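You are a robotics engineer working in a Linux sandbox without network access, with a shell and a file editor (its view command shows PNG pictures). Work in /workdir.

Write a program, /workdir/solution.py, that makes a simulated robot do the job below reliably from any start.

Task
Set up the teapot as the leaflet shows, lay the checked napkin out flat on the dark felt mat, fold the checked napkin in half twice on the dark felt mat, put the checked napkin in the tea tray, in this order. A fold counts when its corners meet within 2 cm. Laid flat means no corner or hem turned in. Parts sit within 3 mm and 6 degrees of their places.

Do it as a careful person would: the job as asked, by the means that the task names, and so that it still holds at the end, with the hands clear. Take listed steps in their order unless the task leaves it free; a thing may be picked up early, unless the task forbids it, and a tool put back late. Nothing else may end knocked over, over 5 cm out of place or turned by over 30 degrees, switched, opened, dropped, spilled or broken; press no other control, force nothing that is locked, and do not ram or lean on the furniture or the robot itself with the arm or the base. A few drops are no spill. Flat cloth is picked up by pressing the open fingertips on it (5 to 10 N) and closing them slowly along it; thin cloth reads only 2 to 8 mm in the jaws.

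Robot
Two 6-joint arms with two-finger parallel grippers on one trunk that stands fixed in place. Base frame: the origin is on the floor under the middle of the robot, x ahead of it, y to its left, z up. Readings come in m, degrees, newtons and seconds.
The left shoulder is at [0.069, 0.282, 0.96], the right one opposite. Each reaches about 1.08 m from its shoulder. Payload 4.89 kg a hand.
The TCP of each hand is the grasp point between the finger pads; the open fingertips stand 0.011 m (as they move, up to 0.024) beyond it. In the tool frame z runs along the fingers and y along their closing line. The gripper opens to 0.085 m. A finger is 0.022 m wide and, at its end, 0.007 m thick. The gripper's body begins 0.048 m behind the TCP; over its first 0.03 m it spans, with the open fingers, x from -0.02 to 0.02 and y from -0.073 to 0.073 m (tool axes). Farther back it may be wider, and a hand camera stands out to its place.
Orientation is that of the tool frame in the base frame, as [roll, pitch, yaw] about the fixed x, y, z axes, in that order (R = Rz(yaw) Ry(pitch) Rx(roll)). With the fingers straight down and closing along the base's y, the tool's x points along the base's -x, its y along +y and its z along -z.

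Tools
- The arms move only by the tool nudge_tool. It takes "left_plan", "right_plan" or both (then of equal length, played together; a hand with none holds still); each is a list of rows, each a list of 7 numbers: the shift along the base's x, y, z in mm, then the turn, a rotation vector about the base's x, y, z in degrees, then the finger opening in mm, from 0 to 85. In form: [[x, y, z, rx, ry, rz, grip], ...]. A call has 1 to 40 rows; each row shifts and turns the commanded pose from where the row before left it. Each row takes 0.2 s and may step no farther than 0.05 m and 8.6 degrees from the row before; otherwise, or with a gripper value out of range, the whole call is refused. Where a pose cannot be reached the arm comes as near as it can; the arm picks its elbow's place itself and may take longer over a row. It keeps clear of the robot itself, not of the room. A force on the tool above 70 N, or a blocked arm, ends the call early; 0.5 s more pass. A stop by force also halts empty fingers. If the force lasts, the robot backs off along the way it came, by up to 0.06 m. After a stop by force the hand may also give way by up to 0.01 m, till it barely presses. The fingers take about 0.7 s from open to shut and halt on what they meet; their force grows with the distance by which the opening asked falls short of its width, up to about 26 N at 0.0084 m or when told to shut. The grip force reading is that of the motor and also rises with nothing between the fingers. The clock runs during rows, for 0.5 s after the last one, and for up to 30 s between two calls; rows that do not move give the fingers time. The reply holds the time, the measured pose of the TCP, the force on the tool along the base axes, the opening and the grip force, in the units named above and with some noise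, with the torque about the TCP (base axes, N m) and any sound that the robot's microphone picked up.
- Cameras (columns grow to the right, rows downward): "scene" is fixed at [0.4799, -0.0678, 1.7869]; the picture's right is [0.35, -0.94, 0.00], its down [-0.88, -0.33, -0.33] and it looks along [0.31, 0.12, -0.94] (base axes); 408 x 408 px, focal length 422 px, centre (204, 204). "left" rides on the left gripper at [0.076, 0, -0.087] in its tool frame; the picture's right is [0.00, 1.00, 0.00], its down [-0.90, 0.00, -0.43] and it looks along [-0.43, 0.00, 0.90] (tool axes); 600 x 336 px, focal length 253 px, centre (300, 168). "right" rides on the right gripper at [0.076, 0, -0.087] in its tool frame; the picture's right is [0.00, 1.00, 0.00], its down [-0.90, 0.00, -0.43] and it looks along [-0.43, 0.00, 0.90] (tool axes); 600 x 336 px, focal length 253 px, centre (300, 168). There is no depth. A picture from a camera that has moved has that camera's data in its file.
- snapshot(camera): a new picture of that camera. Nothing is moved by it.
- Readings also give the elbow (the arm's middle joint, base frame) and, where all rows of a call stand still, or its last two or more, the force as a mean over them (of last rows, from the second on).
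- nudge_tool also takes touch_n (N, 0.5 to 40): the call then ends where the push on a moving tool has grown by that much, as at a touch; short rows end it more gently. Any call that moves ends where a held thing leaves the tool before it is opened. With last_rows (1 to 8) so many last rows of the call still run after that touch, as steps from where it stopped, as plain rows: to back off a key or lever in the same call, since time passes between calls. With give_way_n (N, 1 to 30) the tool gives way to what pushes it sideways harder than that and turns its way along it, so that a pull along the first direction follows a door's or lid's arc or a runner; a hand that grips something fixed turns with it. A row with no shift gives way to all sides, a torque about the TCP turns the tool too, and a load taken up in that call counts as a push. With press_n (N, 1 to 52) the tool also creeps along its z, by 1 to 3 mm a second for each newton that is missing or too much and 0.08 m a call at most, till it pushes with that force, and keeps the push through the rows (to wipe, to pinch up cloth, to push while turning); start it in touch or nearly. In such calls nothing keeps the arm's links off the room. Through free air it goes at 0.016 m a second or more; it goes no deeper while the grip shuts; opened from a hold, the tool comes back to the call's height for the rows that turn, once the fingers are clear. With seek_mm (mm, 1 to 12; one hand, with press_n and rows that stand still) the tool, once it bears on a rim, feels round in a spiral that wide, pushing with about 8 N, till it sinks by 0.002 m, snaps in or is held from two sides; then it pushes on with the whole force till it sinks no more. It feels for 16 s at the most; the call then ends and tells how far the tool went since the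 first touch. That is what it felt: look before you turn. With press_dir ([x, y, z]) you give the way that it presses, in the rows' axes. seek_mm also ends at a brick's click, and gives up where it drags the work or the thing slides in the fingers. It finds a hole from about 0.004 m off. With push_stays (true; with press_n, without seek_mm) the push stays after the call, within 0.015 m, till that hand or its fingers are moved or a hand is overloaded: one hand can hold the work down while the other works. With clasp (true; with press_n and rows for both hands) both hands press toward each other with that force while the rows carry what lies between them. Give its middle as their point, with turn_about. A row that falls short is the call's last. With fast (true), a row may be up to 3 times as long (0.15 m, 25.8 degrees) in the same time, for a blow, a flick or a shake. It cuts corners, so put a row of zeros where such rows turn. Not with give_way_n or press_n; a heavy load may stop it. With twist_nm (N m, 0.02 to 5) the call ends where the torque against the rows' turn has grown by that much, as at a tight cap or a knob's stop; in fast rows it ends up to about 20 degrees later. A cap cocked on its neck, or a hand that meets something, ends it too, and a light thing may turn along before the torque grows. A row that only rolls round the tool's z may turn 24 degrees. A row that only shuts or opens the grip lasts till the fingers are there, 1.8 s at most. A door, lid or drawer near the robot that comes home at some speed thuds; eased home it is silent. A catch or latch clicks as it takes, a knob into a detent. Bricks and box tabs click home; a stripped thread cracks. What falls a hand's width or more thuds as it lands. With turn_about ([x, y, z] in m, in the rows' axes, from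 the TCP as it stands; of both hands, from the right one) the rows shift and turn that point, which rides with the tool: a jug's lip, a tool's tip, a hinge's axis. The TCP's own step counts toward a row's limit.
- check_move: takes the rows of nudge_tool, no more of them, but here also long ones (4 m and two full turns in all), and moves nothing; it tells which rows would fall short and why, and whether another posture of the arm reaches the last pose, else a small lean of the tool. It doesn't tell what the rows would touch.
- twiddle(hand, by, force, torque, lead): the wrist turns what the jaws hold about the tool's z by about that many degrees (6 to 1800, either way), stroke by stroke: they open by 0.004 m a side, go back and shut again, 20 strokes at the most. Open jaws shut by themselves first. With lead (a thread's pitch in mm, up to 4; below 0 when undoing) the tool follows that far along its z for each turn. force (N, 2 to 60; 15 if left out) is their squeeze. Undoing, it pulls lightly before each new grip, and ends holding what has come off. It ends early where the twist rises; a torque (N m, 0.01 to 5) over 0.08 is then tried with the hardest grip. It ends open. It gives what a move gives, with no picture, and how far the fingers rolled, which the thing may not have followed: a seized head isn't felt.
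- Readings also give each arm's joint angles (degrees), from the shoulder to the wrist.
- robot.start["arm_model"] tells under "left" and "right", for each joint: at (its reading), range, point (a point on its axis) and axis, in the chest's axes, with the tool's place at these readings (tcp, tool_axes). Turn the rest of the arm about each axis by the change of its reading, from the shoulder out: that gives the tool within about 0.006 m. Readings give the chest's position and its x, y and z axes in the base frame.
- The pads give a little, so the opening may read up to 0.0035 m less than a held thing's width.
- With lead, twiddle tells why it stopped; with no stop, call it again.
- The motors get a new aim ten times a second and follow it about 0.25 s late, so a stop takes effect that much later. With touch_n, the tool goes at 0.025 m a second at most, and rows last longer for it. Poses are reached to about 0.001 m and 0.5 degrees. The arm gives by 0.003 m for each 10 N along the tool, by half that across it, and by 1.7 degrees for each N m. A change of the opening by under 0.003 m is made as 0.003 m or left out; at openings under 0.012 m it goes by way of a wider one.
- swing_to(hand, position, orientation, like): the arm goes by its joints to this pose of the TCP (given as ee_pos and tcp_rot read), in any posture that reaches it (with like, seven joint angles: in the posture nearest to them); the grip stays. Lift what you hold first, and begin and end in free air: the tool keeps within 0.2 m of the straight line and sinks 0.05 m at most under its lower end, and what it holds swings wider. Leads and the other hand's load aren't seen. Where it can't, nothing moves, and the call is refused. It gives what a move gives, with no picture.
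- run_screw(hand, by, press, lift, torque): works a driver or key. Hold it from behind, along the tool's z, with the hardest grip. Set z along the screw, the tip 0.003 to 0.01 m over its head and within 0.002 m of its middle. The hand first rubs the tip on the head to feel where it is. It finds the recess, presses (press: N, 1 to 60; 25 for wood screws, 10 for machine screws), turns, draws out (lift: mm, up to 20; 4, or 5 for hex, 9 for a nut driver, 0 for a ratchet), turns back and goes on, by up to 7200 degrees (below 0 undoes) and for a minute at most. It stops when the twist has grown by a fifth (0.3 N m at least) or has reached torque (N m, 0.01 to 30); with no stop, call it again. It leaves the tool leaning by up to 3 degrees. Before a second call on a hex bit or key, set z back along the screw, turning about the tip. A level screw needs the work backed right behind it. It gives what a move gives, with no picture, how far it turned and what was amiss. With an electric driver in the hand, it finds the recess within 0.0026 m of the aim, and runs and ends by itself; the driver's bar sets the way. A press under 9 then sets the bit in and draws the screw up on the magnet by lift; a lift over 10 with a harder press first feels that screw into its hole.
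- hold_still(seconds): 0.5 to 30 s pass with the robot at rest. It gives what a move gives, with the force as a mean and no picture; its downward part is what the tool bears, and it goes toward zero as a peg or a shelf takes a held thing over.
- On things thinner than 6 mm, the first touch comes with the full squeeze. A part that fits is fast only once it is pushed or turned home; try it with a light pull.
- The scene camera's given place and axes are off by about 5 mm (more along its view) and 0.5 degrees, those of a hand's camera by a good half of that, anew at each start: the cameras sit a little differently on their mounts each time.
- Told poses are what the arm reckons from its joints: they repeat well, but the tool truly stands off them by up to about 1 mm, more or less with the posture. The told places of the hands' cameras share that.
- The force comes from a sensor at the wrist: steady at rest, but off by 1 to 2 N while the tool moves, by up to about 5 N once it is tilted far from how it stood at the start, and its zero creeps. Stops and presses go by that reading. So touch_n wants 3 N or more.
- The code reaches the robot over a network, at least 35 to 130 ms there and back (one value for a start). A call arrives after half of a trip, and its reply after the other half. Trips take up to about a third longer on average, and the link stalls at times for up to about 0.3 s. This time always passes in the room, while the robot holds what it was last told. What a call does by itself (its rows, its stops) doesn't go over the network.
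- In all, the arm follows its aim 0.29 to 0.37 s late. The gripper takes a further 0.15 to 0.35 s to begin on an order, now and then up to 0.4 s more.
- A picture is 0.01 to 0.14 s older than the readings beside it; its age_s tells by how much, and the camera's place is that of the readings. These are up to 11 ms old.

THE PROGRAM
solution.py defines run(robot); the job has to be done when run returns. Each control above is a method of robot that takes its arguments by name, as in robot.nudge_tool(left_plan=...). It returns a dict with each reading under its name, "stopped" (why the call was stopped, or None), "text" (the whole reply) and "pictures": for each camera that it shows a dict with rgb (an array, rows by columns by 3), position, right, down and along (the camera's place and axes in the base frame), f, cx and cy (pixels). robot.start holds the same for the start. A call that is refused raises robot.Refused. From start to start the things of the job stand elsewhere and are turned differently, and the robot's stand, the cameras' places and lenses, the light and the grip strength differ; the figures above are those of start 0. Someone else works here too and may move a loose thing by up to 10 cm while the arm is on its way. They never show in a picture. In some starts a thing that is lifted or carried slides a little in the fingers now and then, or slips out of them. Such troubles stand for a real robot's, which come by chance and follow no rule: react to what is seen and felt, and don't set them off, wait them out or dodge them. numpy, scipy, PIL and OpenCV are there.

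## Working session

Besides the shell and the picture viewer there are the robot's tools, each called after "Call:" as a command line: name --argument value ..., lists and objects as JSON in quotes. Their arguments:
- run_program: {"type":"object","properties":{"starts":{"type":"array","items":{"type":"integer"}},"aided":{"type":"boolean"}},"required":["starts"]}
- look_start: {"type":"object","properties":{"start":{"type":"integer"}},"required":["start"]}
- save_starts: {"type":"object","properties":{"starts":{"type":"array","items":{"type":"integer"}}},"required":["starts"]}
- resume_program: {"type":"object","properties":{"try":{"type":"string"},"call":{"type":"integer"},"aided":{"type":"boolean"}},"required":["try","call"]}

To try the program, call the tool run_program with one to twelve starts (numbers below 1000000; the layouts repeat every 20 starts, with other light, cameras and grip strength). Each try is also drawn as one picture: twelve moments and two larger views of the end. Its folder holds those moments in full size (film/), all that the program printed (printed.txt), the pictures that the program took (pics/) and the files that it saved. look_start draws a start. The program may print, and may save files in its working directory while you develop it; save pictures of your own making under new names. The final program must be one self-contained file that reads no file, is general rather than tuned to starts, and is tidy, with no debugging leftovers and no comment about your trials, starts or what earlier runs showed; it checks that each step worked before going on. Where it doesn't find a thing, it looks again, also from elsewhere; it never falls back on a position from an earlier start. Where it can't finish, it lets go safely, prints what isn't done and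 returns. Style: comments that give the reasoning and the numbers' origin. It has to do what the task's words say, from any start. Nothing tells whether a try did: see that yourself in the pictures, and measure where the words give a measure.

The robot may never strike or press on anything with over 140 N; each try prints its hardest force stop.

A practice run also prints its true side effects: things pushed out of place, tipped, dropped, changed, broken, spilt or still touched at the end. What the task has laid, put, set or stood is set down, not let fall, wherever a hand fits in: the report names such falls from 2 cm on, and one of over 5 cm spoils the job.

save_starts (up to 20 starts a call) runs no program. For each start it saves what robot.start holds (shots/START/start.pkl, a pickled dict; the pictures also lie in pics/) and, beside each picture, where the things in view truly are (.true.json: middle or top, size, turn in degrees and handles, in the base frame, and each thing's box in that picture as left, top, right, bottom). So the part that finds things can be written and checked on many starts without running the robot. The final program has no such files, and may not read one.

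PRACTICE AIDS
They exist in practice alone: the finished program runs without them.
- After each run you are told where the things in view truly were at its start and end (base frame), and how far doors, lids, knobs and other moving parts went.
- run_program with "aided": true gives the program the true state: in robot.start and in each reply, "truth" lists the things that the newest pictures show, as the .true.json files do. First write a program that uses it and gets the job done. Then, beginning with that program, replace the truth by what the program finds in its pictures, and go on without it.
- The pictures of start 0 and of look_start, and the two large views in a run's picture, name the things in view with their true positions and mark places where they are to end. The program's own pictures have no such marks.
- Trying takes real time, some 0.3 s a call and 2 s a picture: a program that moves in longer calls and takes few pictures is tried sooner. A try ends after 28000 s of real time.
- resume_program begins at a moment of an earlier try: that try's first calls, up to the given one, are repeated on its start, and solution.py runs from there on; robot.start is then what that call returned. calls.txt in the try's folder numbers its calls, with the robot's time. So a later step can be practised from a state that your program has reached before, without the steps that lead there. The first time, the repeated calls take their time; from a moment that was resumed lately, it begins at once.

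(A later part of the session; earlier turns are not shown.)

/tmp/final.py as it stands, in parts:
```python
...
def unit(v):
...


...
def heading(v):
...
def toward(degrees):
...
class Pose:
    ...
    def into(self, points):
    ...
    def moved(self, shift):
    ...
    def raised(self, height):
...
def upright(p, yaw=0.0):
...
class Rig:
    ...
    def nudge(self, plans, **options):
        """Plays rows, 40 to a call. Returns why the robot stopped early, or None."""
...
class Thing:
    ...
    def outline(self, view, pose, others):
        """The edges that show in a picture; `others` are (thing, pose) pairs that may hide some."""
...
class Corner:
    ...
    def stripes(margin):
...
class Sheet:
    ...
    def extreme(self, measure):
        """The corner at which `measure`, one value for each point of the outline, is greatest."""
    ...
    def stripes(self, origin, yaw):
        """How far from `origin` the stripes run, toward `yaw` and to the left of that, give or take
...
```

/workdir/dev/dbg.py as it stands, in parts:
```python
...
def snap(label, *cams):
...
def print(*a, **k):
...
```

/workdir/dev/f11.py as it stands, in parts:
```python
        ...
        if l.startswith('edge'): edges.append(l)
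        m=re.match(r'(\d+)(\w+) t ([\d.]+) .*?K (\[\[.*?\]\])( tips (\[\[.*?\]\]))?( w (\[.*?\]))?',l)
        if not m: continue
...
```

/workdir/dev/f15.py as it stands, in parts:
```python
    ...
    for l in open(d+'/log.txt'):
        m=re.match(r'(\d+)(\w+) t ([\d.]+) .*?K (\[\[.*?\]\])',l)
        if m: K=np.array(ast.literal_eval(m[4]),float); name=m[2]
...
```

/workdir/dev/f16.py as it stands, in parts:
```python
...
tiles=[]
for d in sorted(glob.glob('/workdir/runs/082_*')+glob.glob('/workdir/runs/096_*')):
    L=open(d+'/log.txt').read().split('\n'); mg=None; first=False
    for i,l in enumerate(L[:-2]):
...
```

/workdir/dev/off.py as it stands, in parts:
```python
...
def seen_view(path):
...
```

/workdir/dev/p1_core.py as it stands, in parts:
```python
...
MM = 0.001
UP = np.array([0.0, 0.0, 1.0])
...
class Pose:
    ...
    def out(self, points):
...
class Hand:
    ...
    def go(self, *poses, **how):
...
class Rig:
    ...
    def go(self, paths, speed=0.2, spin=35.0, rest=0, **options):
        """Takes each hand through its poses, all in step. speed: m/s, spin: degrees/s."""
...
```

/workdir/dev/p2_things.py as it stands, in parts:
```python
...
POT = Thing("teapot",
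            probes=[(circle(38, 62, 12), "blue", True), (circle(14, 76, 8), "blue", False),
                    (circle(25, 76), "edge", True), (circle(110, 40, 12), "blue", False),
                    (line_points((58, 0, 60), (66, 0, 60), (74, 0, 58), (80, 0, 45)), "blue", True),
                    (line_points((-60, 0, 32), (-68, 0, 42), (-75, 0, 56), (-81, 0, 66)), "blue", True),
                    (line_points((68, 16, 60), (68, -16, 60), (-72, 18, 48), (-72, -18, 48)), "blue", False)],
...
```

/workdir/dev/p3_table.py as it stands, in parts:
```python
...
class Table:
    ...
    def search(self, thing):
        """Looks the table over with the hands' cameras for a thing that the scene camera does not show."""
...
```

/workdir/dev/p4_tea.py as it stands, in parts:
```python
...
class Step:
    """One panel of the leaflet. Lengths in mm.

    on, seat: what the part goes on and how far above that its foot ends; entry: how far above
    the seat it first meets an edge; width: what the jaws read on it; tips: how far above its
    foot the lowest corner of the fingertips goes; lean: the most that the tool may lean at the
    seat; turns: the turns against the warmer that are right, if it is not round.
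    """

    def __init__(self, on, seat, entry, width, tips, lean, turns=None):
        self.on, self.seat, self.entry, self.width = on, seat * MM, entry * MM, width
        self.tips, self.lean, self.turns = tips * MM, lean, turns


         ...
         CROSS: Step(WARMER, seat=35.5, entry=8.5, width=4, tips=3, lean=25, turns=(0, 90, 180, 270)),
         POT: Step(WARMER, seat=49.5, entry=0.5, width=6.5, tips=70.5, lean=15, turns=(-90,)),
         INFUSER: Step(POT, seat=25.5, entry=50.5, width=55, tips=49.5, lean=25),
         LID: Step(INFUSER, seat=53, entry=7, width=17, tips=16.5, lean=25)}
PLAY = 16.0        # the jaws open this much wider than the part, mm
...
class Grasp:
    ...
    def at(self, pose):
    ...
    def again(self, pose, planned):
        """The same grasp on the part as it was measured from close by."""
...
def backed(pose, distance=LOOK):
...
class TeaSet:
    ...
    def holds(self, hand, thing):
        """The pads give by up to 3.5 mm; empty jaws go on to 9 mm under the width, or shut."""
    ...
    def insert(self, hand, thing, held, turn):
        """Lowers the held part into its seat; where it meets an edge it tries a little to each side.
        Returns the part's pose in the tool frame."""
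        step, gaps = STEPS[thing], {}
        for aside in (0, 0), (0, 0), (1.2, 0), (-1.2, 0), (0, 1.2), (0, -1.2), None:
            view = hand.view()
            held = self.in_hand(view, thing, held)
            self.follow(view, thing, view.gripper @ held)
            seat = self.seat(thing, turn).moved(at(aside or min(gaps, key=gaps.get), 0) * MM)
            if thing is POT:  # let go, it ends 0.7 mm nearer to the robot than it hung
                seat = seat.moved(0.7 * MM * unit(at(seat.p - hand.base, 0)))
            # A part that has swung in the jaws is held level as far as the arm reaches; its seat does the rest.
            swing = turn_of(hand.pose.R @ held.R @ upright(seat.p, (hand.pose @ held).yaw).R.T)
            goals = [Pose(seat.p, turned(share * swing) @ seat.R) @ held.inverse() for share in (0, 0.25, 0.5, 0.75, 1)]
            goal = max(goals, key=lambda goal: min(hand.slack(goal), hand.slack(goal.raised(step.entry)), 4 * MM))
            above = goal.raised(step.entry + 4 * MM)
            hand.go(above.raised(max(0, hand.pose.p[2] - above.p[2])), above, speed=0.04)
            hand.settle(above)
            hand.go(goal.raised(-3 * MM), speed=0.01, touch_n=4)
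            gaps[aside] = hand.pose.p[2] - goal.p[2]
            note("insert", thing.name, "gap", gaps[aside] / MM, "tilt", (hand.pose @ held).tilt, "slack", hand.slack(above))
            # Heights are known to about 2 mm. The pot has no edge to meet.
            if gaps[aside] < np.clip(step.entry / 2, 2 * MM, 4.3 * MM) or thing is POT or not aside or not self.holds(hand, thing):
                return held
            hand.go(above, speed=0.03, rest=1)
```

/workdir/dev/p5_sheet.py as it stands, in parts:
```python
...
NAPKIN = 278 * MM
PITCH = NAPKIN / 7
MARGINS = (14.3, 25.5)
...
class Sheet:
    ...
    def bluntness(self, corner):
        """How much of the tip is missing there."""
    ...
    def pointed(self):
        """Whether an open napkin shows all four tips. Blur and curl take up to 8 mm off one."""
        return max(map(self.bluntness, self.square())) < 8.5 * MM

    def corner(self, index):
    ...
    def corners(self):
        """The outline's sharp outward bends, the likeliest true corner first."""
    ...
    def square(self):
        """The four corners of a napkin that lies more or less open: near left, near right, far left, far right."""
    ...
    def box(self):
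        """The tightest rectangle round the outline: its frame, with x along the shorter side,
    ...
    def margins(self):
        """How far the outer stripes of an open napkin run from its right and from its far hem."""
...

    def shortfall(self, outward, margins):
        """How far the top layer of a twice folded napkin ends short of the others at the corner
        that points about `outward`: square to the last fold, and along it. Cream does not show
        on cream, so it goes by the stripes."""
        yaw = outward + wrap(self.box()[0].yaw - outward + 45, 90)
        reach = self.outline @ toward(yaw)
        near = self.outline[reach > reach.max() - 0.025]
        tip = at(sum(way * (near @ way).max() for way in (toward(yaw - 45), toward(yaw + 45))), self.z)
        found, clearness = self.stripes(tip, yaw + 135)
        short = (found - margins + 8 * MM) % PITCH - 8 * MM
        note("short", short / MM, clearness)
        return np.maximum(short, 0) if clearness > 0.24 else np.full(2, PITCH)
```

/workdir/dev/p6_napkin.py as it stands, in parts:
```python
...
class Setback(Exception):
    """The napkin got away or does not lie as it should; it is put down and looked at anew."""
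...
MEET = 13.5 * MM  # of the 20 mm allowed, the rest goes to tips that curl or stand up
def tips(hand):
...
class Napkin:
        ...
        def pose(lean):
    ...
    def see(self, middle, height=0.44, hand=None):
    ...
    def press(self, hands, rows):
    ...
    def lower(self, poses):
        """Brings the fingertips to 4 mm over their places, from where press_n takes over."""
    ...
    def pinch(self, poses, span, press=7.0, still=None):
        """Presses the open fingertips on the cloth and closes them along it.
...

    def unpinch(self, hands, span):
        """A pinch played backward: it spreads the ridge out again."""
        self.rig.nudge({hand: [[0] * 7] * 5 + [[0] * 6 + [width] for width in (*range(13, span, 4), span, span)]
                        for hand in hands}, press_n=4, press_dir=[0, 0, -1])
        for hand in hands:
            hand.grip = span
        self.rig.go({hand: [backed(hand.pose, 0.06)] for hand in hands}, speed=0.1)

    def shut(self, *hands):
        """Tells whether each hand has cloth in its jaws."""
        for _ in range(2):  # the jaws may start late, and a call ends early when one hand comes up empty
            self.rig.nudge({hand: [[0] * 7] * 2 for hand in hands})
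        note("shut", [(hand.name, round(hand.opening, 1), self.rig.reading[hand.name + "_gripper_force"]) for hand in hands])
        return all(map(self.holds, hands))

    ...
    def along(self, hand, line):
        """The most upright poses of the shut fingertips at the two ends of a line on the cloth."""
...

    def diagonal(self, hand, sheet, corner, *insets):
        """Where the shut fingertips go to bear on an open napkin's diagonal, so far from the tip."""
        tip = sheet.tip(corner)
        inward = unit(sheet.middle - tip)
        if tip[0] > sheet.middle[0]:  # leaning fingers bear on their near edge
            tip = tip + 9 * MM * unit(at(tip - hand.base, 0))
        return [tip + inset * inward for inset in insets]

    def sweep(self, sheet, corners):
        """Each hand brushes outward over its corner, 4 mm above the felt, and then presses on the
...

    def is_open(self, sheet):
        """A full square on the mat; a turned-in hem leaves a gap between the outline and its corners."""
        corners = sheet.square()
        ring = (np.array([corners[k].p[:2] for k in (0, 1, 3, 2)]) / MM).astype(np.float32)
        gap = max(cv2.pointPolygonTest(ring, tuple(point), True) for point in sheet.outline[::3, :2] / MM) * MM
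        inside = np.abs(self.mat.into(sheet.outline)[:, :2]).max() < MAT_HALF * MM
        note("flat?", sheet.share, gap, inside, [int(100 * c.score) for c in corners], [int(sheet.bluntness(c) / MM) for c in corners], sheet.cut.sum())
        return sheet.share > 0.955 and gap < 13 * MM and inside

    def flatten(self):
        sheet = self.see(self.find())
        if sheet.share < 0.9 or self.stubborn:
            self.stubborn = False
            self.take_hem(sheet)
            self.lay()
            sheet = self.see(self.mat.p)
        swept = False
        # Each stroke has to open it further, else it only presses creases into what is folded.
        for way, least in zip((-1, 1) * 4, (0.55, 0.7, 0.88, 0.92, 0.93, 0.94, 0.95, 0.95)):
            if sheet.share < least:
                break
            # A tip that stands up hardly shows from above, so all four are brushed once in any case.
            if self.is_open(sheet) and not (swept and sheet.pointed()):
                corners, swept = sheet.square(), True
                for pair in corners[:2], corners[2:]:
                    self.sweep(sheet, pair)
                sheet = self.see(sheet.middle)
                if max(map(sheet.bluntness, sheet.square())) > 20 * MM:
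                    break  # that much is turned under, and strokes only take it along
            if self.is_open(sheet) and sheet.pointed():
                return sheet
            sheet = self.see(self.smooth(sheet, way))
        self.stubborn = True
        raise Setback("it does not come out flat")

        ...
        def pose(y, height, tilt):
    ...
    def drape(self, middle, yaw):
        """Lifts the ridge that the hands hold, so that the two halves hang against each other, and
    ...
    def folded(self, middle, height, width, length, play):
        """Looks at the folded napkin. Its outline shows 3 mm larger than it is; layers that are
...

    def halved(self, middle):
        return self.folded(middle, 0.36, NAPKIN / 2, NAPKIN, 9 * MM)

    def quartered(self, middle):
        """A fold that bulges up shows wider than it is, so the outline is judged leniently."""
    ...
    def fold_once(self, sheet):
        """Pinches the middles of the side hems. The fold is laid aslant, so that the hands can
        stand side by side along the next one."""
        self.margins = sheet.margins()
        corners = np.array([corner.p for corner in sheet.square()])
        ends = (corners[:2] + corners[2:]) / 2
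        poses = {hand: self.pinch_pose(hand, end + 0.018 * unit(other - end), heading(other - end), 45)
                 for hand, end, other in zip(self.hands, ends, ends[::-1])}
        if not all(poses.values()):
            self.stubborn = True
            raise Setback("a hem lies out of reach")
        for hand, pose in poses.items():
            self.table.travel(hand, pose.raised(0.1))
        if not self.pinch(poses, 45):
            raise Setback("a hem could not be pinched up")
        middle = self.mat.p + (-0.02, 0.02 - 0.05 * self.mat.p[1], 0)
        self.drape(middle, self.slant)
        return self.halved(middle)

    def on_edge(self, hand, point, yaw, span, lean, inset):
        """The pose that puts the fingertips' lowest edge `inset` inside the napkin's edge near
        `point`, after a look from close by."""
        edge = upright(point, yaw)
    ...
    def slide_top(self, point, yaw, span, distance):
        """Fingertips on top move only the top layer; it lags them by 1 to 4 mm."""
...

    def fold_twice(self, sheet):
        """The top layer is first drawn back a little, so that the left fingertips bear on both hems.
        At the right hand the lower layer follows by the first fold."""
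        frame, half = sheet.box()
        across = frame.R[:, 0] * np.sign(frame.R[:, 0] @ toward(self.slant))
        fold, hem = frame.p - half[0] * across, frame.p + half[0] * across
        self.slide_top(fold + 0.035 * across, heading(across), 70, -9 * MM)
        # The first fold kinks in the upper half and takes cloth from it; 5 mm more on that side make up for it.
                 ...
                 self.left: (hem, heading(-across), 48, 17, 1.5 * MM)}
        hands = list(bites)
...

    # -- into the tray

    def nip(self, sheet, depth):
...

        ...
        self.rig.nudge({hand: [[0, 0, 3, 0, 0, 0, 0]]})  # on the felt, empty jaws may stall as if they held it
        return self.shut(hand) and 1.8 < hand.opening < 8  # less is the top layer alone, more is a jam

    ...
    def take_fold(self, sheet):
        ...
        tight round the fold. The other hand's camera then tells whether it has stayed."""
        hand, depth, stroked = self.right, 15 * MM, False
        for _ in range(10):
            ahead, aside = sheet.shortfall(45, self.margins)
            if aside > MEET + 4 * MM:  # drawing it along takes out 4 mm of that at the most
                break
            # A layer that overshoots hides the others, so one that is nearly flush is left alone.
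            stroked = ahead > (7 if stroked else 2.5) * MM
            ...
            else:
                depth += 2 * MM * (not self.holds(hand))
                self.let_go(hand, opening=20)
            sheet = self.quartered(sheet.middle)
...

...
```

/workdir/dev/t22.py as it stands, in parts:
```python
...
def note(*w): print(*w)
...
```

```bash
cd /workdir/dev && cat > f17.py <<'EOF'
from off import *
import lib,glob,re,ast; lib.note=lambda *a:None
for d in sorted(glob.glob('/workdir/runs/082_*')+glob.glob('/workdir/runs/096_*')):
    L=open(d+'/log.txt').read().split('\n'); st=0
    for i,l in enumerate(L[:-2]):
        m=re.match(r'(\d+)(\w+) t ([\d.]+) .*?K (\[\[.*?\]\])',l)
        if m: K=np.array(ast.literal_eval(m[4]),float); name=m[1]+m[2]
        if l.startswith('flat?'): b=re.findall(r'\[.*?\]',l)[1].replace(' ','')
        if l.startswith('margins'):
            mg=np.array([float(x) for x in re.findall(r'[\d.]+',l)]); mg=np.where(mg<19.9,*MARGINS)*MM; st=1
            order=[int(np.argmax(K[:,:2]@v)) for v in ((-1,1),(-1,-1),(1,1),(1,-1))]; z=(K[order,2]-744).astype(int)
        if st==1 and m and m[2]=='drape':
            T=np.array(ast.literal_eval(re.search(r'tips (\[\[.*?\]\])',l)[1]),float); u=unit(at(T[0]-T[1],0)); a=np.cross(u,UP)
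            hang=[[int((K[k]-T[j%2])@v) for v in (a,u*(1-2*(j%2)),UP)] for j,k in enumerate(order)]; st=2
        if st==2 and l.startswith('folded?'):
            st=0
            sh,t=seen_view(d.split('/')[-1]+'/'+name)
            frame,half=sh.box(); across=frame.R[:,0]*np.sign(frame.R[:,0]@toward(50))
            hem=upright(frame.p+half[0]*across,heading(-across))
            x,y,_=hem.into(sh.outline).T; e=np.median(x[(np.abs(x)<0.02)&(np.abs(y)<0.03)])
            f,c=sh.stripes(hem.out((e,-0.048,0)),hem.yaw)
            bare=((f[0]-mg[1]+8*MM)%PITCH-8*MM)/MM
            sc=[int(100*sh.extreme(sh.outline@toward(heading(across)+s)).score) for s in (45,-45)]
            dd=[int(np.linalg.norm(K[order[j]]-K[order[j+2]])) for j in (0,1)]
            print(d[-12:-9],d[-3:],name,'b',b,'z',z,'hang',str(hang).replace(' ',''),'e %.1f bare %.1f c %.2f'%(e/MM,bare,c),'sc',sc,'d',dd)
EOF
python f17.py
```

```text
082 100 16look b [0,1,0,0] z [3 2 0 1] hang [[2,22,-119],[-18,10,-119],[14,15,-114],[11,21,-113]] e 0.5 bare 0.2 c 0.34 sc [83, 95] d [7, 7]
082 101 15look b [0,0,0,0] z [11  1  0  2] hang [[-20,15,-116],[1,14,-124],[19,14,-113],[8,18,-116]] e 0.7 bare -0.4 c 0.34 sc [88, 95] d [5, 5]
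082 102 15look b [0,0,0,0] z [0 2 0 2] hang [[-14,20,-118],[-8,15,-123],[9,13,-111],[14,20,-116]] e 0.4 bare -0.5 c 0.33 sc [85, 94] d [5, 7]
082 103 15look b [0,1,0,0] z [3 2 4 3] hang [[-1,17,-120],[-16,13,-122],[9,13,-113],[10,21,-116]] e 0.3 bare -0.0 c 0.34 sc [95, 94] d [3, 6]
082 104 18look b [0,0,1,0] z [0 7 8 2] hang [[4,21,-122],[-6,12,-121],[16,16,-112],[19,21,-113]] e 0.4 bare 2.4 c 0.34 sc [92, 95] d [12, 5]
082 105 18look b [1,1,1,0] z [ 0 15  0  0] hang [[-2,19,-124],[-6,11,-121],[8,16,-115],[15,17,-115]] e 0.3 bare 5.3 c 0.35 sc [95, 95] d [2, 2]
082 105 42look b [0,0,0,0] z [ 1  0  0 14] hang [[-1,22,-122],[5,13,-122],[24,23,-114],[20,10,-111]] e 0.5 bare 2.2 c 0.34 sc [95, 91] d [2, 15]
082 106 16look b [0,0,0,0] z [4 3 0 3] hang [[-10,18,-119],[-11,12,-121],[13,14,-111],[0,16,-114]] e 0.7 bare 1.6 c 0.34 sc [93, 94] d [4, 3]
082 106 41look b [0,0,1,0] z [5 0 0 2] hang [[-26,14,-113],[6,16,-121],[-5,10,-109],[22,23,-115]] e 1.5 bare 1.0 c 0.34 sc [88, 93] d [6, 4]
082 107 15look b [0,2,0,0] z [ 0  0 17  0] hang [[2,17,-120],[1,19,-121],[26,8,-109],[5,19,-113]] e 0.6 bare 1.4 c 0.34 sc [93, 95] d [19, 1]
082 108 15look b [0,2,0,0] z [ 0  1 11  3] hang [[8,18,-120],[-3,14,-123],[17,11,-112],[16,21,-116]] e 0.5 bare 0.2 c 0.34 sc [92, 95] d [15, 7]
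082 109 18look b [1,2,0,0] z [2 0 2 3] hang [[9,22,-119],[3,17,-121],[14,13,-114],[29,20,-112]] e 0.4 bare 4.8 c 0.35 sc [83, 94] d [9, 3]
082 111 16look b [0,5,0,0] z [0 9 3 2] hang [[0,16,-119],[-10,10,-119],[8,9,-114],[12,26,-115]] e 1.2 bare -1.0 c 0.33 sc [94, 95] d [5, 11]
096 112 16look b [0,1,7,1] z [ 0  4 15  0] hang [[-7,19,-122],[-4,17,-124],[19,-12,-103],[10,24,-116]] e 2.0 bare 0.3 c 0.33 sc [0, 87] d [38, 6]
096 112 47look b [1,0,0,8] z [ 4  0  2 17] hang [[-4,13,-120],[12,24,-116],[5,17,-111],[32,2,-104]] e 0.7 bare -0.1 c 0.35 sc [97, 90] d [3, 28]
096 114 15look b [0,0,1,0] z [3 2 0 0] hang [[5,18,-120],[-4,16,-121],[10,13,-113],[4,17,-113]] e 0.3 bare 2.7 c 0.34 sc [92, 92] d [3, 3]
096 115 31look b [0,8,0,0] z [ 4 17  0  7] hang [[-2,16,-117],[-25,5,-111],[11,10,-111],[18,22,-113]] e 1.0 bare -0.0 c 0.34 sc [80, 95] d [6, 9]
096 116 27look b [0,8,2,0] z [ 0 16  0  0] hang [[-4,16,-121],[-4,13,-121],[9,12,-114],[8,20,-116]] e 0.9 bare 2.2 c 0.35 sc [97, 94] d [1, 3]
096 117 15look b [0,2,0,0] z [ 5 10  2  3] hang [[-4,14,-119],[-14,6,-117],[5,12,-113],[16,25,-115]] e 0.7 bare -0.4 c 0.33 sc [96, 93] d [4, 30]
096 118 22look b [1,3,0,0] z [10  9  6  1] hang [[-16,15,-116],[-16,9,-120],[20,11,-111],[10,22,-117]] e 1.5 bare -1.3 c 0.33 sc [76, 95] d [9, 8]
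096 119 15look b [0,0,0,0] z [3 6 9 3] hang [[-4,19,-121],[-2,13,-123],[32,8,-109],[15,22,-116]] e 0.4 bare -0.5 c 0.34 sc [89, 94] d [15, 7]
096 119 43look b [3,6,0,0] z [ 0 15 10  1] hang [[-2,18,-119],[-14,12,-117],[21,9,-112],[6,20,-114]] e 0.9 bare -0.1 c 0.34 sc [84, 94] d [12, 4]
096 122 15look b [0,1,1,0] z [3 2 0 3] hang [[8,23,-118],[-10,12,-123],[10,13,-111],[15,20,-116]] e 1.1 bare -0.2 c 0.34 sc [69, 93] d [9, 8]
096 122 44look b [0,1,6,1] z [4 0 0 4] hang [[-1,19,-119],[2,15,-121],[6,9,-110],[3,23,-111]] e 0.6 bare 10.4 c 0.33 sc [73, 85] d [11, 8]
096 124 17look b [0,4,0,0] z [ 0 10  8  2] hang [[7,16,-122],[-7,10,-119],[20,11,-114],[12,20,-115]] e 1.1 bare 0.1 c 0.34 sc [95, 94] d [9, 8]
096 126 33look b [0,4,0,1] z [4 0 2 4] hang [[-3,16,-120],[1,15,-121],[17,13,-113],[9,19,-115]] e 0.4 bare 4.9 c 0.35 sc [93, 91] d [5, 1]
096 129 16look b [0,3,0,0] z [0 0 0 0] hang [[2,19,-121],[12,15,-121],[12,14,-112],[9,19,-113]] e 0.6 bare 4.4 c 0.35 sc [95, 93] d [4, 4]
```

```bash
cd /workdir/dev && cp -r /workdir/dev /workdir/dev_bak_096 && python - <<'EOF'
import re
def sub(f,a,b):
    s=open(f).read(); assert s.count(a)==1,(f,a,s.count(a)); open(f,'w').write(s.replace(a,b))
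f='p6_napkin.py'
s=open(f).read()
a=s.index('    def diagonal(self'); b=s.index('    def is_open(self')
s=s[:a]+'''    def sweep(self, sheet, corners, way):
        """Each hand brushes outward over its near (-1) or far (1) corner, 4 mm above the felt, and
        then presses on it. That lays back a tip that is turned in or stands up.

        Tips crease about 14 mm in. Upright fingertips iron that out by covering it; the far ones
        lean and bear on their near edge alone, so they press on the tip itself.
        """
        paths = {}
        for hand, corner in zip(self.hands, corners):
            tip = sheet.tip(corner)
            inward = unit(sheet.middle - tip)
            if way > 0:
                tip = tip + 9 * MM * unit(at(tip - hand.base, 0))
            line = tip + 38 * MM * inward, tip + (3 if way > 0 else 12) * MM * inward
            paths[hand] = [pose.raised(4 * MM) for pose in self.along(hand, line)]
            hand.grip = 0
        self.lower({hand: start for hand, (start, _) in paths.items()})
        self.rig.go(paths, speed=0.025, rest=1)
        self.press(paths, 9)
        self.rig.go({hand: [end.raised(0.05)] for hand, (_, end) in paths.items()}, speed=0.1)

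'''+s[b:]
a=s.index('    def fold_twice(self'); b=s.index('    # -- into the tray')
s=s[:a]+'''    def bare_hem(self, sheet):
        """Draws the top layer back until 5.5 mm of the lower hem show, which its stripes tell.
        Returns the middles of the fold and of that hem."""
        for _ in range(4):
            frame, half = sheet.box()
            across = frame.R[:, 0] * np.sign(frame.R[:, 0] @ toward(self.slant))
            fold, hem = frame.p - half[0] * across, frame.p + half[0] * across
            bare = sheet.set_back(upright(hem, heading(-across)), self.margins[1])
            note("bare", bare / MM)
            if bare > 5.5 * MM:
                return fold, hem
            self.slide_top(fold + 0.035 * across, heading(across), 70, -max(9 * MM - bare, 6 * MM))
            sheet = self.see(sheet.middle, 0.36)
        raise Setback("the top layer does not slide")

    def fold_twice(self, sheet):
        """The left fingertips bear on the lower hem, and the top layer rides along. At the right
        hand the lower layer follows by the first fold."""
        left, right = self.hands
        fold, hem = self.bare_hem(sheet)
        across = unit(hem - fold)
        # The first fold kinks in the upper half and takes cloth from it; 5 mm more on that side make up for it.
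        bite = fold + 5 * MM * np.cross(UP, across), heading(across), 48, 10, 4.5 * MM
        self.pinch({right: self.on_edge(right, *bite), left: self.on_edge(left, hem, heading(-across), 48, 17, 2 * MM)}, 48)
        snap("f2", "left", "right")
        # Both hems read over 2.2 mm. A miss there shifts the layers, so only the fold is tried again:
        # a ridge that reads under 1.8 mm lies at the pads' very end.
        for _ in range(2):
            if left.opening > 2.2 and right.opening < 1.8:
                self.unpinch(right, 48)
                self.pinch({right: self.on_edge(right, *bite)}, 48)
        if left.opening < 2.2 or right.opening < 1.4:
            raise Setback("the two layers could not be pinched up together")
        # The nearer to the robot's middle line, the better both hands reach.
        middle = self.mat.p - (0, 0.045 + 0.3 * self.mat.p[1], 0)
        self.drape(middle, 0)
        return self.quartered(middle)

'''+s[b:]
a=s.index('    def unpinch(self'); b=s.index('    def shut(self')
s=s[:a]+'''    def unpinch(self, hand, span):
        """A pinch played backward: it spreads the ridge out again."""
        self.rig.nudge({hand: [[0] * 7] * 5 + [[0] * 6 + [width] for width in (*range(13, span, 4), span, span)]},
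                       press_n=4, press_dir=[0, 0, -1])
        hand.grip = span
        hand.go(backed(hand.pose, 0.06), speed=0.1)

'''+s[b:]
open(f,'w').write(s)
sub(f,'''                for pair in corners[:2], corners[2:]:
                    self.sweep(sheet, pair)
''','''                self.sweep(sheet, corners[:2], -1)
                self.sweep(sheet, corners[2:], 1)
''')
sub(f,'''        self.drape(middle, self.slant)
        return self.halved(middle)
''','''        self.drape(middle, self.slant)
        sheet = self.folded(middle, 0.36, NAPKIN / 2, NAPKIN, 9 * MM)
        if not all(sheet.extreme(sheet.outline @ toward(self.slant + turn)).score for turn in (45, -45)):
            raise Setback("a corner has turned in")
        return sheet
''')
sub(f,'''    def halved(self, middle):
        return self.folded(middle, 0.36, NAPKIN / 2, NAPKIN, 9 * MM)

''','')
sub(f,"1.8 < hand.opening < 8  # less is the top layer alone, more is a jam","2.6 < hand.opening < 8  # less is the outer layer alone, more is a jam")
sub(f,"hand, depth, stroked = self.right, 15 * MM, False","hand, depth, stroked, thin = self.right, 15 * MM, False, 0")
sub(f,'''            if aside > MEET + 4 * MM:  # drawing it along takes out 4 mm of that at the most
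                break
''','''            # Drawing it along takes out 4 mm at the most. An outer layer that keeps coming up alone
            # is slack at the fold, so it falls short underneath, where no camera sees it.
            if aside > MEET + 4 * MM or thin == 2:
                break
''')
sub(f,'''                depth += 2 * MM * (not self.holds(hand))
''','''                thin += self.holds(hand)
                depth += 2 * MM * (not self.holds(hand))
''')
f='p5_sheet.py'
sub(f,'''        """Whether an open napkin shows all four tips. Blur and curl take up to 8 mm off one."""
        return max(map(self.bluntness, self.square())) < 8.5 * MM
''','''        """Whether an open napkin shows all four tips. Blur and curl take up to 8 mm off one; seen
        from the robot's side, a far tip that stands up seems 2 mm longer than a near one."""
        return all(self.bluntness(corner) < most * MM for corner, most in zip(self.square(), (8.5, 8.5, 6.5, 6.5)))
''')
sub(f,'''    def shortfall(self, outward, margins):''','''    def set_back(self, hem, margin):
        """How far the top layer ends short of the outline near this frame, whose x points inward."""
        x, y, _ = hem.into(self.outline).T
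        edge = np.median(x[(np.abs(x) < 0.05) & (np.abs(y) < 0.03)])
        found = self.stripes(hem.out((edge, -0.048, 0)), hem.yaw)[0][0]
        return (found - margin + 8 * MM) % PITCH - 8 * MM

    def shortfall(self, outward, margins):''')
f='p4_tea.py'
sub(f,'''seat; turns: the turns against the warmer that are right, if it is not round.
''','''seat; turns: the turns against the warmer that are right, if it is not round; drift: how much
    farther from the robot it ends, once let go, than it hung.
''')
sub(f,"lean, turns=None):","lean, turns=None, drift=0.0):")
sub(f,"self.tips, self.lean, self.turns = tips * MM, lean, turns","self.tips, self.lean, self.turns, self.drift = tips * MM, lean, turns, drift * MM")
sub(f,"turns=(-90,)),","turns=(-90,), drift=-0.7),")
sub(f,"tips=49.5, lean=25),","tips=49.5, lean=25, drift=0.5),")
sub(f,"tips=16.5, lean=25)}","tips=16.5, lean=25, drift=0.8)}")
sub(f,'''            if thing is POT:  # let go, it ends 0.7 mm nearer to the robot than it hung
                seat = seat.moved(0.7 * MM * unit(at(seat.p - hand.base, 0)))
''','''            seat = seat.moved(-step.drift * unit(at(seat.p - hand.base, 0)))
''')
EOF
grep -n "halved\|diagonal(\|unpinch" p*.py; cat ../runs/096_start116/printed.txt | head -30; ls ../runs/096_start116/; grep -h "^sits" ../runs/096_start11[2-6]/log.txt | head -40
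```

```text
p6_napkin.py:149:    def unpinch(self, hand, span):
p6_napkin.py:574:                self.unpinch(right, 48)
TEA DONE 387.8
starting on the napkin again: a corner could not be pinched up
ALL DONE 1041.6
01look.pkl
01look.png
02close.pkl
02close.png
03look.pkl
03look.png
04close.pkl
04close.png
05hang.png
06hang.png
07look.pkl
07look.png
08close.pkl
08close.png
09close.pkl
09close.png
10close.pkl
10close.png
11close.pkl
11close.png
12look.pkl
12look.png
13close.pkl
13close.png
14look.pkl
14look.png
15close.pkl
15close.png
16hang.png
17hang.png
18look.pkl
18look.png
19close.pkl
19close.png
20hang.png
21hang.png
22look.pkl
22look.png
23look.pkl
23look.png
24look.pkl
24look.png
25look.pkl
25look.png
26drape.png
27look.pkl
27look.png
28close.pkl
28close.png
29close.pkl
29close.png
30f2.png
31f2.png
32close.pkl
32close.png
33f2.png
34f2.png
35drape.png
36look.pkl
36look.png
37look.pkl
37look.png
38nip.png
39look.pkl
39look.png
40stow.png
41look.pkl
41look.png
calls.txt
film
film.png
log.txt
pics
printed.txt
solution.py
state.pkl
sits tealight glass [-0.1519  0.457   0.8066] 0 0.118
sits tealight [ 1.0811  0.4988 -1.3175] 0 1.096
sits warmer cross [-0.7701  0.7853 -0.3817] 0.388 0.768
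sits teapot [ 2.0997 -0.4954  0.9798] 1.166 0.708
sits teapot [ 1.1674 -0.357   1.3727] 0.895 0.688
sits tea infuser [ 0.1758 -0.3599 -1.6435] 0 0.519
sits teapot lid [0.2629 0.0451 1.1175] 0 0.499
sits tealight glass [-0.082   0.3376  0.6372] 0 0.537
sits tealight [ 0.1282  0.076  -0.6447] 0 0.302
sits warmer cross [-0.9061  0.1569 -0.9538] 0.002 0.556
sits teapot [-0.6945  0.1768  0.8983] 0.216 0.402
sits tea infuser [-0.0418 -0.1246 -0.6018] 0 0.465
sits teapot lid [0.1141 0.4158 0.7562] 0 0.181
sits tealight glass [-0.1175 -0.2215  0.6809] 0 0.404
sits tealight [ 0.6803 -0.2291 -0.7993] 0 0.436
sits warmer cross [ 2.9246 -0.0562  7.4253] 0.155 6.702
sits warmer cross [2.2381 1.4138 7.4499] 0.713 2.538
sits warmer cross [ 1.5381 -0.4901  6.9253] 0.636 1.937
sits warmer cross [ 0.8292 -0.4333  7.9882] 0.375 0.488
sits warmer cross [-0.3583  0.7376  0.621 ] 0.621 2.351
sits teapot [ 0.3607 -1.1847  1.0814] 1.01 0.554
sits tea infuser [ 0.3193 -0.5244 -1.053 ] 0 0.452
sits teapot lid [0.224  1.139  1.3589] 0 0.255
sits tealight glass [ 0.1658 -0.0131  0.8869] 0 0.609
sits tealight [-0.5015  0.1184 -0.5809] 0 0.136
sits warmer cross [-0.3697 -0.3785 -1.2532] 0.129 0.165
sits teapot [-0.3265 -0.2947  1.0373] 1.363 0.625
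sits tea infuser [-0.0477  0.1993 -0.8409] 0 0.47
sits teapot lid [0.0453 0.1918 0.4853] 0 0.26
sits tealight glass [-0.552   0.4123  0.6069] 0 0.496
sits tealight [ 0.1283  0.7496 -1.4503] 0 0.369
sits warmer cross [ 0.5169  0.3427 -0.8557] 0.091 0.197
sits teapot [0.5633 0.069  0.3081] 0.44 0.271
sits tea infuser [ 0.844  -0.4934 -0.4405] 0 0.694
sits teapot lid [ 0.55   -0.2346  1.524 ] 0 0.336
```

```bash
cd /workdir/runs && sed -n '1,/^TEA DONE/p' 096_start114/log.txt | grep -v '^ *$' | cut -c1-150 | sed -n 1,90p; for d in 082_* 096_*; do echo -n "$d $(grep -c '^take warmer cross' $d/log.txt) $(grep -c '^sits warmer cross' $d/log.txt) $(grep -c '^insert warmer cross' $d/log.txt); "; done
```

```text
cal left 0.933 [0.0016 0.0004 0.0015] [array([ 0.8293, -0.082 ,  0.7413]), array([ 0.8285, -0.0825,  0.7412])] -0.064 0.051
cal right 0.928 [-0.0014 -0.0014  0.0007] [array([ 0.8284, -0.0803,  0.7428]), array([ 0.8286, -0.08  ,  0.7433])] -0.056 0.054
measure warmer [ 0.9709 -0.41    0.7468] 0.0 0.071 0.891
warmer [ 0.9709 -0.4101  0.7468] -0.253 [0.5594 0.1864]
measure tealight glass [ 0.7127 -0.2224  0.7437] -0.0 0.492 0.887
take tealight glass right 17.088 0 46.8 None
refit tealight glass [-0.4183 -0.22    0.4935] [-0.0532 -1.3973 -0.    ] 0.858
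refit tealight glass [-0.1938  0.1126  0.1686] [ 0.4421  0.4582 -0.    ] 0.888
follow warmer [-0.1186 -0.2342  0.    ] 0.108 0.886
insert tealight glass gap -0.022 tilt 0.227 slack 0.008
refit tealight glass [0.0602 0.0055 0.702 ] [-0.1708  0.3656  0.    ] 0.803
sits tealight glass [-0.1175 -0.2215  0.6809] 0 0.404
measure tealight [ 0.9836 -0.2059  0.7432] -0.002 0.629 0.797
take tealight right 12.887 10 37.3 None
refit tealight [-0.4652  0.028  -0.4655] [ 0.2315 -0.2401  0.    ] 0.968
refit tealight [ 0.0049 -0.0926 -0.2966] [-1.0548  1.7788  0.    ] 1.0
follow warmer [0.2326 0.0083 0.    ] 0.103 0.89
insert tealight gap -0.006 tilt 0.499 slack 0.065
refit tealight [ 0.5303  0.0759 -0.7977] [ 0.1666 -0.4025  0.    ] 0.918
sits tealight [ 0.6803 -0.2291 -0.7993] 0 0.436
measure warmer cross [ 0.7568 -0.0839  0.7429] 73.871 0.38 1.0
take warmer cross right -16.129 0 4.0 None
refit warmer cross [-0.4629  0.2798  0.0123] [-0.2166 -0.3363  0.0638] 1.0
refit warmer cross [-4.6698  0.8081 -2.7762] [-0.6506  0.4797  1.1354] 0.909
follow warmer [ 0.1677 -0.0606  0.    ] -0.087 0.882
insert warmer cross gap 5.071 tilt 0.306 slack 0.026
refit warmer cross [-3.3583  0.5827  1.9199] [ 1.1394 -0.344   0.0908] 0.918
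follow warmer [-0.0564  0.068   0.    ] -0.012 0.907
insert warmer cross gap 7.088 tilt 0.17 slack 0.021
refit warmer cross [-0.3989  0.1862  0.4111] [1.3492 0.1365 0.0821] 0.623
follow warmer [-0.1148  0.1361  0.    ] 0.12 0.855
insert warmer cross gap 7.211 tilt 0.322 slack 0.021
refit warmer cross [ 5.0712 -1.4537 -4.3347] [-0.8429  0.861  -1.3813] 0.86
follow warmer [0.026  0.1826 0.    ] 0.089 0.846
insert warmer cross gap 2.832 tilt 0.267 slack 0.032
refit warmer cross [3.7779 0.1429 4.5316] [-0.1047 -6.7011 -0.1167] 0.986
sits warmer cross [ 2.9246 -0.0562  7.4253] 0.155 6.702
refit warmer cross [ 0.5419 -0.1272 -0.629 ] [ 0.1404 -0.8529  0.0855] 0.972
take warmer cross right -0.323 0 4.0 None
refit warmer cross [-8.1058  1.4056 -0.4961] [0.6578 0.4641 1.1014] 0.867
refit warmer cross [ 1.3691  0.1814 -1.1434] [ 1.1765  1.4801 -0.0967] 0.877
follow warmer [-0.0774  0.0005  0.    ] 0.0 0.908
insert warmer cross gap 7.533 tilt 0.132 slack 0.034
refit warmer cross [ 0.0199  0.0308 -0.711 ] [ 1.8865 -0.2299 -0.5262] 0.737
follow warmer [ 0.0609 -0.0359  0.    ] 0.122 0.829
insert warmer cross gap 6.555 tilt 0.293 slack 0.033
refit warmer cross [ 0.2719  0.4394 -1.0049] [ 2.4856  0.1156 -0.1524] 0.649
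follow warmer [-0.1786 -0.2559  0.    ] 0.187 0.803
insert warmer cross gap 7.109 tilt 0.55 slack 0.032
refit warmer cross [-0.3614 -1.2611 -0.104 ] [ 0.1194  0.5979 -1.4616] 0.902
follow warmer [ 0.1358 -0.1524  0.    ] 0.379 0.829
insert warmer cross gap 6.379 tilt 0.557 slack 0.037
refit warmer cross [ 0.0538  0.1795 -0.2648] [-0.56    0.0477  0.3219] 0.712
follow warmer [-0.0302 -0.4487  0.    ] 0.423 0.833
insert warmer cross gap 5.809 tilt 0.575 slack 0.036
refit warmer cross [ 3.0306  0.7516 -0.4436] [ 0.9504 -0.0246  0.6636] 0.95
follow warmer [ 0.0553 -0.3202  0.    ] 0.387 0.792
insert warmer cross gap 6.3 tilt 0.508 slack 0.039
refit warmer cross [ 0.0791 -0.132  -0.0405] [ 0.1061 -0.1698 -0.2192] 0.95
follow warmer [-0.2967 -1.0992  0.    ] 1.055 0.833
insert warmer cross gap 5.405 tilt 0.363 slack 0.039
refit warmer cross [ 1.7822 -0.014   1.9906] [-0.3225 -2.5179  0.4579] 0.895
sits warmer cross [2.2381 1.4138 7.4499] 0.713 2.538
refit warmer cross [ 0.1476 -0.1284  0.1092] [0.1422 0.4181 0.2228] 0.861
take warmer cross right 1.74 0 4.0 None
refit warmer cross [-6.0166  0.523  -2.589 ] [ 0.5278 -0.028   0.3821] 0.965
refit warmer cross [ 0.0059  0.8161 -1.2339] [0.8592 0.4123 0.826 ] 0.93
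follow warmer [ 0.1323 -0.0784  0.    ] 0.112 0.885
insert warmer cross gap 4.917 tilt 0.336 slack 0.027
refit warmer cross [ 0.668  -0.0661 -0.0886] [ 0.6324  0.6963 -0.4345] 0.636
follow warmer [0.1864 0.0817 0.    ] 0.221 0.885
insert warmer cross gap 4.732 tilt 0.443 slack 0.031
refit warmer cross [-0.0191 -0.2777 -0.3625] [ 1.3094  0.2512 -0.6674] 0.741
follow warmer [0.1305 0.1596 0.    ] 0.135 0.816
insert warmer cross gap 4.349 tilt 0.429 slack 0.031
refit warmer cross [ 1.3241  0.193  -3.3498] [ 0.8072 -0.2012  0.1767] 0.86
follow warmer [0.1479 0.1082 0.    ] 0.159 0.842
insert warmer cross gap 1.839 tilt 0.246 slack 0.033
refit warmer cross [ 3.1258 -0.367   5.0587] [-0.7465 -1.7875 -0.7526] 0.888
sits warmer cross [ 1.5381 -0.4901  6.9253] 0.636 1.937
refit warmer cross [0.0008 0.0036 0.6212] [ 0.6083 -1.736   0.4796] 0.868
take warmer cross right 0.631 0 4.0 None
refit warmer cross [-4.9433  0.4863 -3.592 ] [ 0.0955 -0.5937  0.2457] 0.981
refit warmer cross [0.4047 0.6564 0.6651] [0.7573 0.247  0.5794] 0.87
follow warmer [0.0294 0.0189 0.    ] 0.209 0.91
insert warmer cross gap 4.939 tilt 0.139 slack 0.025
refit warmer cross [-3.9564  0.913   5.1535] [ 2.6359 -0.4334  0.2175] 0.817
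follow warmer [ 0.0708 -0.0288  0.    ] 0.347 0.865
insert warmer cross gap 9.938 tilt 0.328 slack 0.019
refit warmer cross [ 7.4805 -0.9147 -7.5847] [ 0.2766 -0.0145 -0.7158] 0.833
082_start100 1 1 2; 082_start101 1 1 1; 082_start102 1 1 1; 082_start103 1 1 1; 082_start104 1 1 1; 082_start105 2 1 1; 082_start106 1 1 1; 082_start107 1 1 1; 082_start108 1 1 1; 082_start109 1 1 1; 082_start110 1 1 1; 082_start111 1 1 1; 096_start112 1 1 1; 096_start113 1 1 1; 096_start114 5 5 25; 096_start115 1 1 1; 096_start116 1 1 1; 096_start117 1 1 1; 096_start118 1 1 1; 096_start119 1 1 1; 096_start122 2 1 1; 096_start124 1 1 1; 096_start126 1 1 1; 096_start129 1 1 2; 
```

```bash
cd /workdir/dev && sed -n '/def refit/,/def search/p' p3_table.py; sed -n '/    def seek/,/^[A-Z]* = /p' p2_things.py | head -120; sed -n '1,/^TEA DONE/p' ../runs/096_start114/log.txt | sed -n 88,135p | cut -c1-130; ls ../runs/096_start114/pics | head -90 | grep png | tr '\n' ' '
```

```text
    def refit(self, thing, view, poses):
        """The exact pose of a thing that stands about as one of the poses does, or None."""
        pose, share = thing.seek(view, poses, (2, 2, 2, 3, 3, 3 * thing.turns), self.others(thing))
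        note("refit", thing.name, (pose.p - poses[0].p) / MM, turn_of(pose.R @ poses[0].R.T), share)
        return pose if share > 0.45 else None

    def search(self, thing):
    def seek(self, view, poses, spread, others=()):
        """Fits from the first of the poses and, if that leaves doubt, from those others that
        have the most edges under them. Returns the best pose and its share, as fit_pose does."""
        best, best_share = self.fit(view, poses[0], spread, others)
        points, tangents = self.outline(view, poses[0], others)
        if best_share < 0.85 and len(points):
            spots, along = np.array([(pose.out(points), tangents @ pose.R.T) for pose in poses]).swapaxes(0, 1)
            for index in np.argsort(-view.edge_strength(*view.normals(spots, along), 1.0).mean(1))[:24:4]:
                pose, share = self.fit(view, poses[index], spread, others)
                if share > best_share + 0.06:
                    best, best_share = pose, share
        return best, best_share

    def likeness(self, view, places, R):
        """0 to 1 for each of the places: how well the colours there fit this thing."""
        score = np.ones(len(places))
        for points, colour, wanted in self.probes:
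            alive = np.flatnonzero(score > 0.08)
            score[score <= 0.08] = 0
            if len(alive):
                spots = places[alive, None] + points @ R.T
                if colour == "edge":
                    pixels, normals = view.normals(spots, np.cross(UP, points) @ R.T / MM / 25)
                    share = ramp(view.edge_strength(pixels, normals, 1.0).mean(1), 0.0, 0.6)
                else:
                    share = view.sample(view.colour(colour), view.pixel(spots)).mean(1)
                score[alive] *= share if wanted else 1 - share
        return score

    def candidates(self, view, low, high, z, count=4):
        """The likeliest upright poses with the foot at height z, between the corners low and high."""
        x, y = np.meshgrid(np.arange(low[0], high[0], self.grid), np.arange(low[1], high[1], self.grid))
        places = np.c_[x.ravel(), y.ravel(), np.full(x.size, z)]
        first, colour, _ = self.probes[0]  # the first probe does not depend on the turn: a quick sieve
        places = places[view.sample(view.colour(colour), view.pixel(places[:, None] + first)).mean(1) > 0.3]
        scores = np.array([self.likeness(view, places, turned(yaw * UP)) for yaw in self.yaws])
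        found = []
        while len(found) < count and scores.size and scores.max() > 0:
            turn, place = np.unravel_index(scores.argmax(), scores.shape)
            found.append((upright(places[place], self.yaws[turn]), scores.max()))
            scores[:, np.linalg.norm(places - places[place], axis=1) < 15 * MM] = 0
        return found


def all_round(points):
    """The points and their copies at each quarter turn."""
    return np.concatenate([np.array(points) @ turned(yaw * UP).T for yaw in (0, 90, 180, 270)]) * MM


def spokes(radii, z, beside=0.0):
    """Points along the four arms of the cross, or that far beside them."""
    return all_round([(r, side * beside, z) for r in radii for side in ((1, -1) if beside else (0,))])


def line_points(*points):
    return np.array(points, float) * MM


WARMER = Thing("warmer",
follow warmer [ 0.0708 -0.0288  0.    ] 0.347 0.865
insert warmer cross gap 9.938 tilt 0.328 slack 0.019
refit warmer cross [ 7.4805 -0.9147 -7.5847] [ 0.2766 -0.0145 -0.7158] 0.833
follow warmer [0.2282 0.2399 0.    ] 0.278 0.914
insert warmer cross gap 2.263 tilt 0.489 slack 0.025
refit warmer cross [-0.6729 -0.197   5.5926] [-0.3526  0.3367 -0.7349] 0.853
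sits warmer cross [ 0.8292 -0.4333  7.9882] 0.375 0.488
refit warmer cross [ 0.8019 -0.6195 -0.1766] [ 0.1431 -1.8281  0.1335] 0.875
take warmer cross right 0.552 0 4.0 None
refit warmer cross [-0.8102  0.3281 -0.5479] [ 0.2508 -1.2234 -0.0197] 0.968
refit warmer cross [ 0.1247  0.2277 -0.2501] [ 0.2989 -0.0336  0.1227] 0.963
follow warmer [0.113  0.1417 0.    ] 0.174 0.91
insert warmer cross gap 7.206 tilt 0.206 slack 0.025
refit warmer cross [-0.3315 -0.3192 -0.1602] [ 0.0977 -0.6236 -0.2988] 0.872
follow warmer [ 0.179  -0.0613  0.    ] 0.353 0.919
insert warmer cross gap 6.824 tilt 0.239 slack 0.021
refit warmer cross [0.4391 0.0491 0.0183] [-0.0207  0.342   0.0092] 0.912
follow warmer [ 0.014  -0.0781  0.    ] 0.442 0.833
insert warmer cross gap 7.165 tilt 0.354 slack 0.022
refit warmer cross [-0.0161 -0.2487 -0.0491] [ 0.0978 -0.2824 -0.2895] 0.838
follow warmer [-0.018  -0.0735  0.    ] 0.489 0.803
insert warmer cross gap 4.515 tilt 0.308 slack 0.023
refit warmer cross [-0.143  -0.1651  0.02  ] [-0.2168 -0.4083 -0.1669] 0.85
follow warmer [ 0.2592 -0.0162  0.    ] 0.464 0.855
insert warmer cross gap 6.793 tilt 0.364 slack 0.02
refit warmer cross [ 0.3806  0.1631 -0.0366] [0.0901 0.3068 0.1427] 0.895
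follow warmer [0.1082 0.0117 0.    ] 0.259 0.875
insert warmer cross gap 6.569 tilt 0.33 slack 0.021
refit warmer cross [-0.2159  0.0853 -0.2508] [ 0.2521 -0.4585  0.0573] 0.921
follow warmer [0.4655 0.0489 0.    ] 0.525 0.919
insert warmer cross gap 3.753 tilt 0.488 slack 0.02
refit warmer cross [ 1.2304  0.0812 -3.1285] [-0.4995  2.2972  0.2454] 0.901
sits warmer cross [-0.3583  0.7376  0.621 ] 0.621 2.351
measure teapot [ 0.9643 -0.0585  0.7434] -4.318 0.42 0.86
take teapot right 21.788 15 6.8 None
refit teapot [-0.5976 -0.1281  1.3857] [ 1.0286  0.1477 -0.3813] 0.861
refit teapot [-0.0437 -0.0206 -0.0908] [-0.3034 -0.0558 -0.0432] 0.828
follow warmer [ 0.0381 -0.0756  0.    ] 0.0 0.804
insert teapot gap 0.822 tilt 0.195 slack 0.046
measure teapot [ 0.9709 -0.4124  0.7974] -90.208 0.554 0.827
sits teapot [ 0.3607 -1.1847  1.0814] 1.01 0.554
measure tea infuser [ 0.8928 -0.207   0.7428] -0.004 1.186 0.932
take tea infuser right 14.285 10 54.4 None
refit tea infuser [-0.1894  0.1479 -0.2742] [ 0.3907 -1.1544 -0.    ] 0.902
refit tea infuser [-0.1234  0.0504  0.1031] [ 0.079   0.0127 -0.    ] 0.878
follow teapot [0.4951 0.5364 0.    ] 0.0 0.662
insert tea infuser gap -1.228 tilt 0.154 slack 0.025
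refit tea infuser [ 0.7216 -0.0837  0.1775] [ 0.1468 -0.4273 -0.    ] 0.904
000_left.png 000_right.png 000_scene.png 002_scene.png 003_scene.png 005_left.png 008_left.png 012_right.png 014_right.png 017_scene.png 018_scene.png 022_right.png 025_scene.png 029_right.png 035_right.png 038_right.png 049_right.png 052_scene.png 056_right.png 065_right.png 068_right.png 078_right.png 081_scene.png 084_right.png 094_right.png 098_right.png 106_right.png 114_right.png 120_right.png 130_right.png 133_right.png 139_right.png 142_right.png 150_right.png 158_right.png 165_right.png 172_right.png 179_right.png 187_right.png 197_right.png 200_right.png 209_right.png 212_right.png 220_right.png 227_right.png 
```

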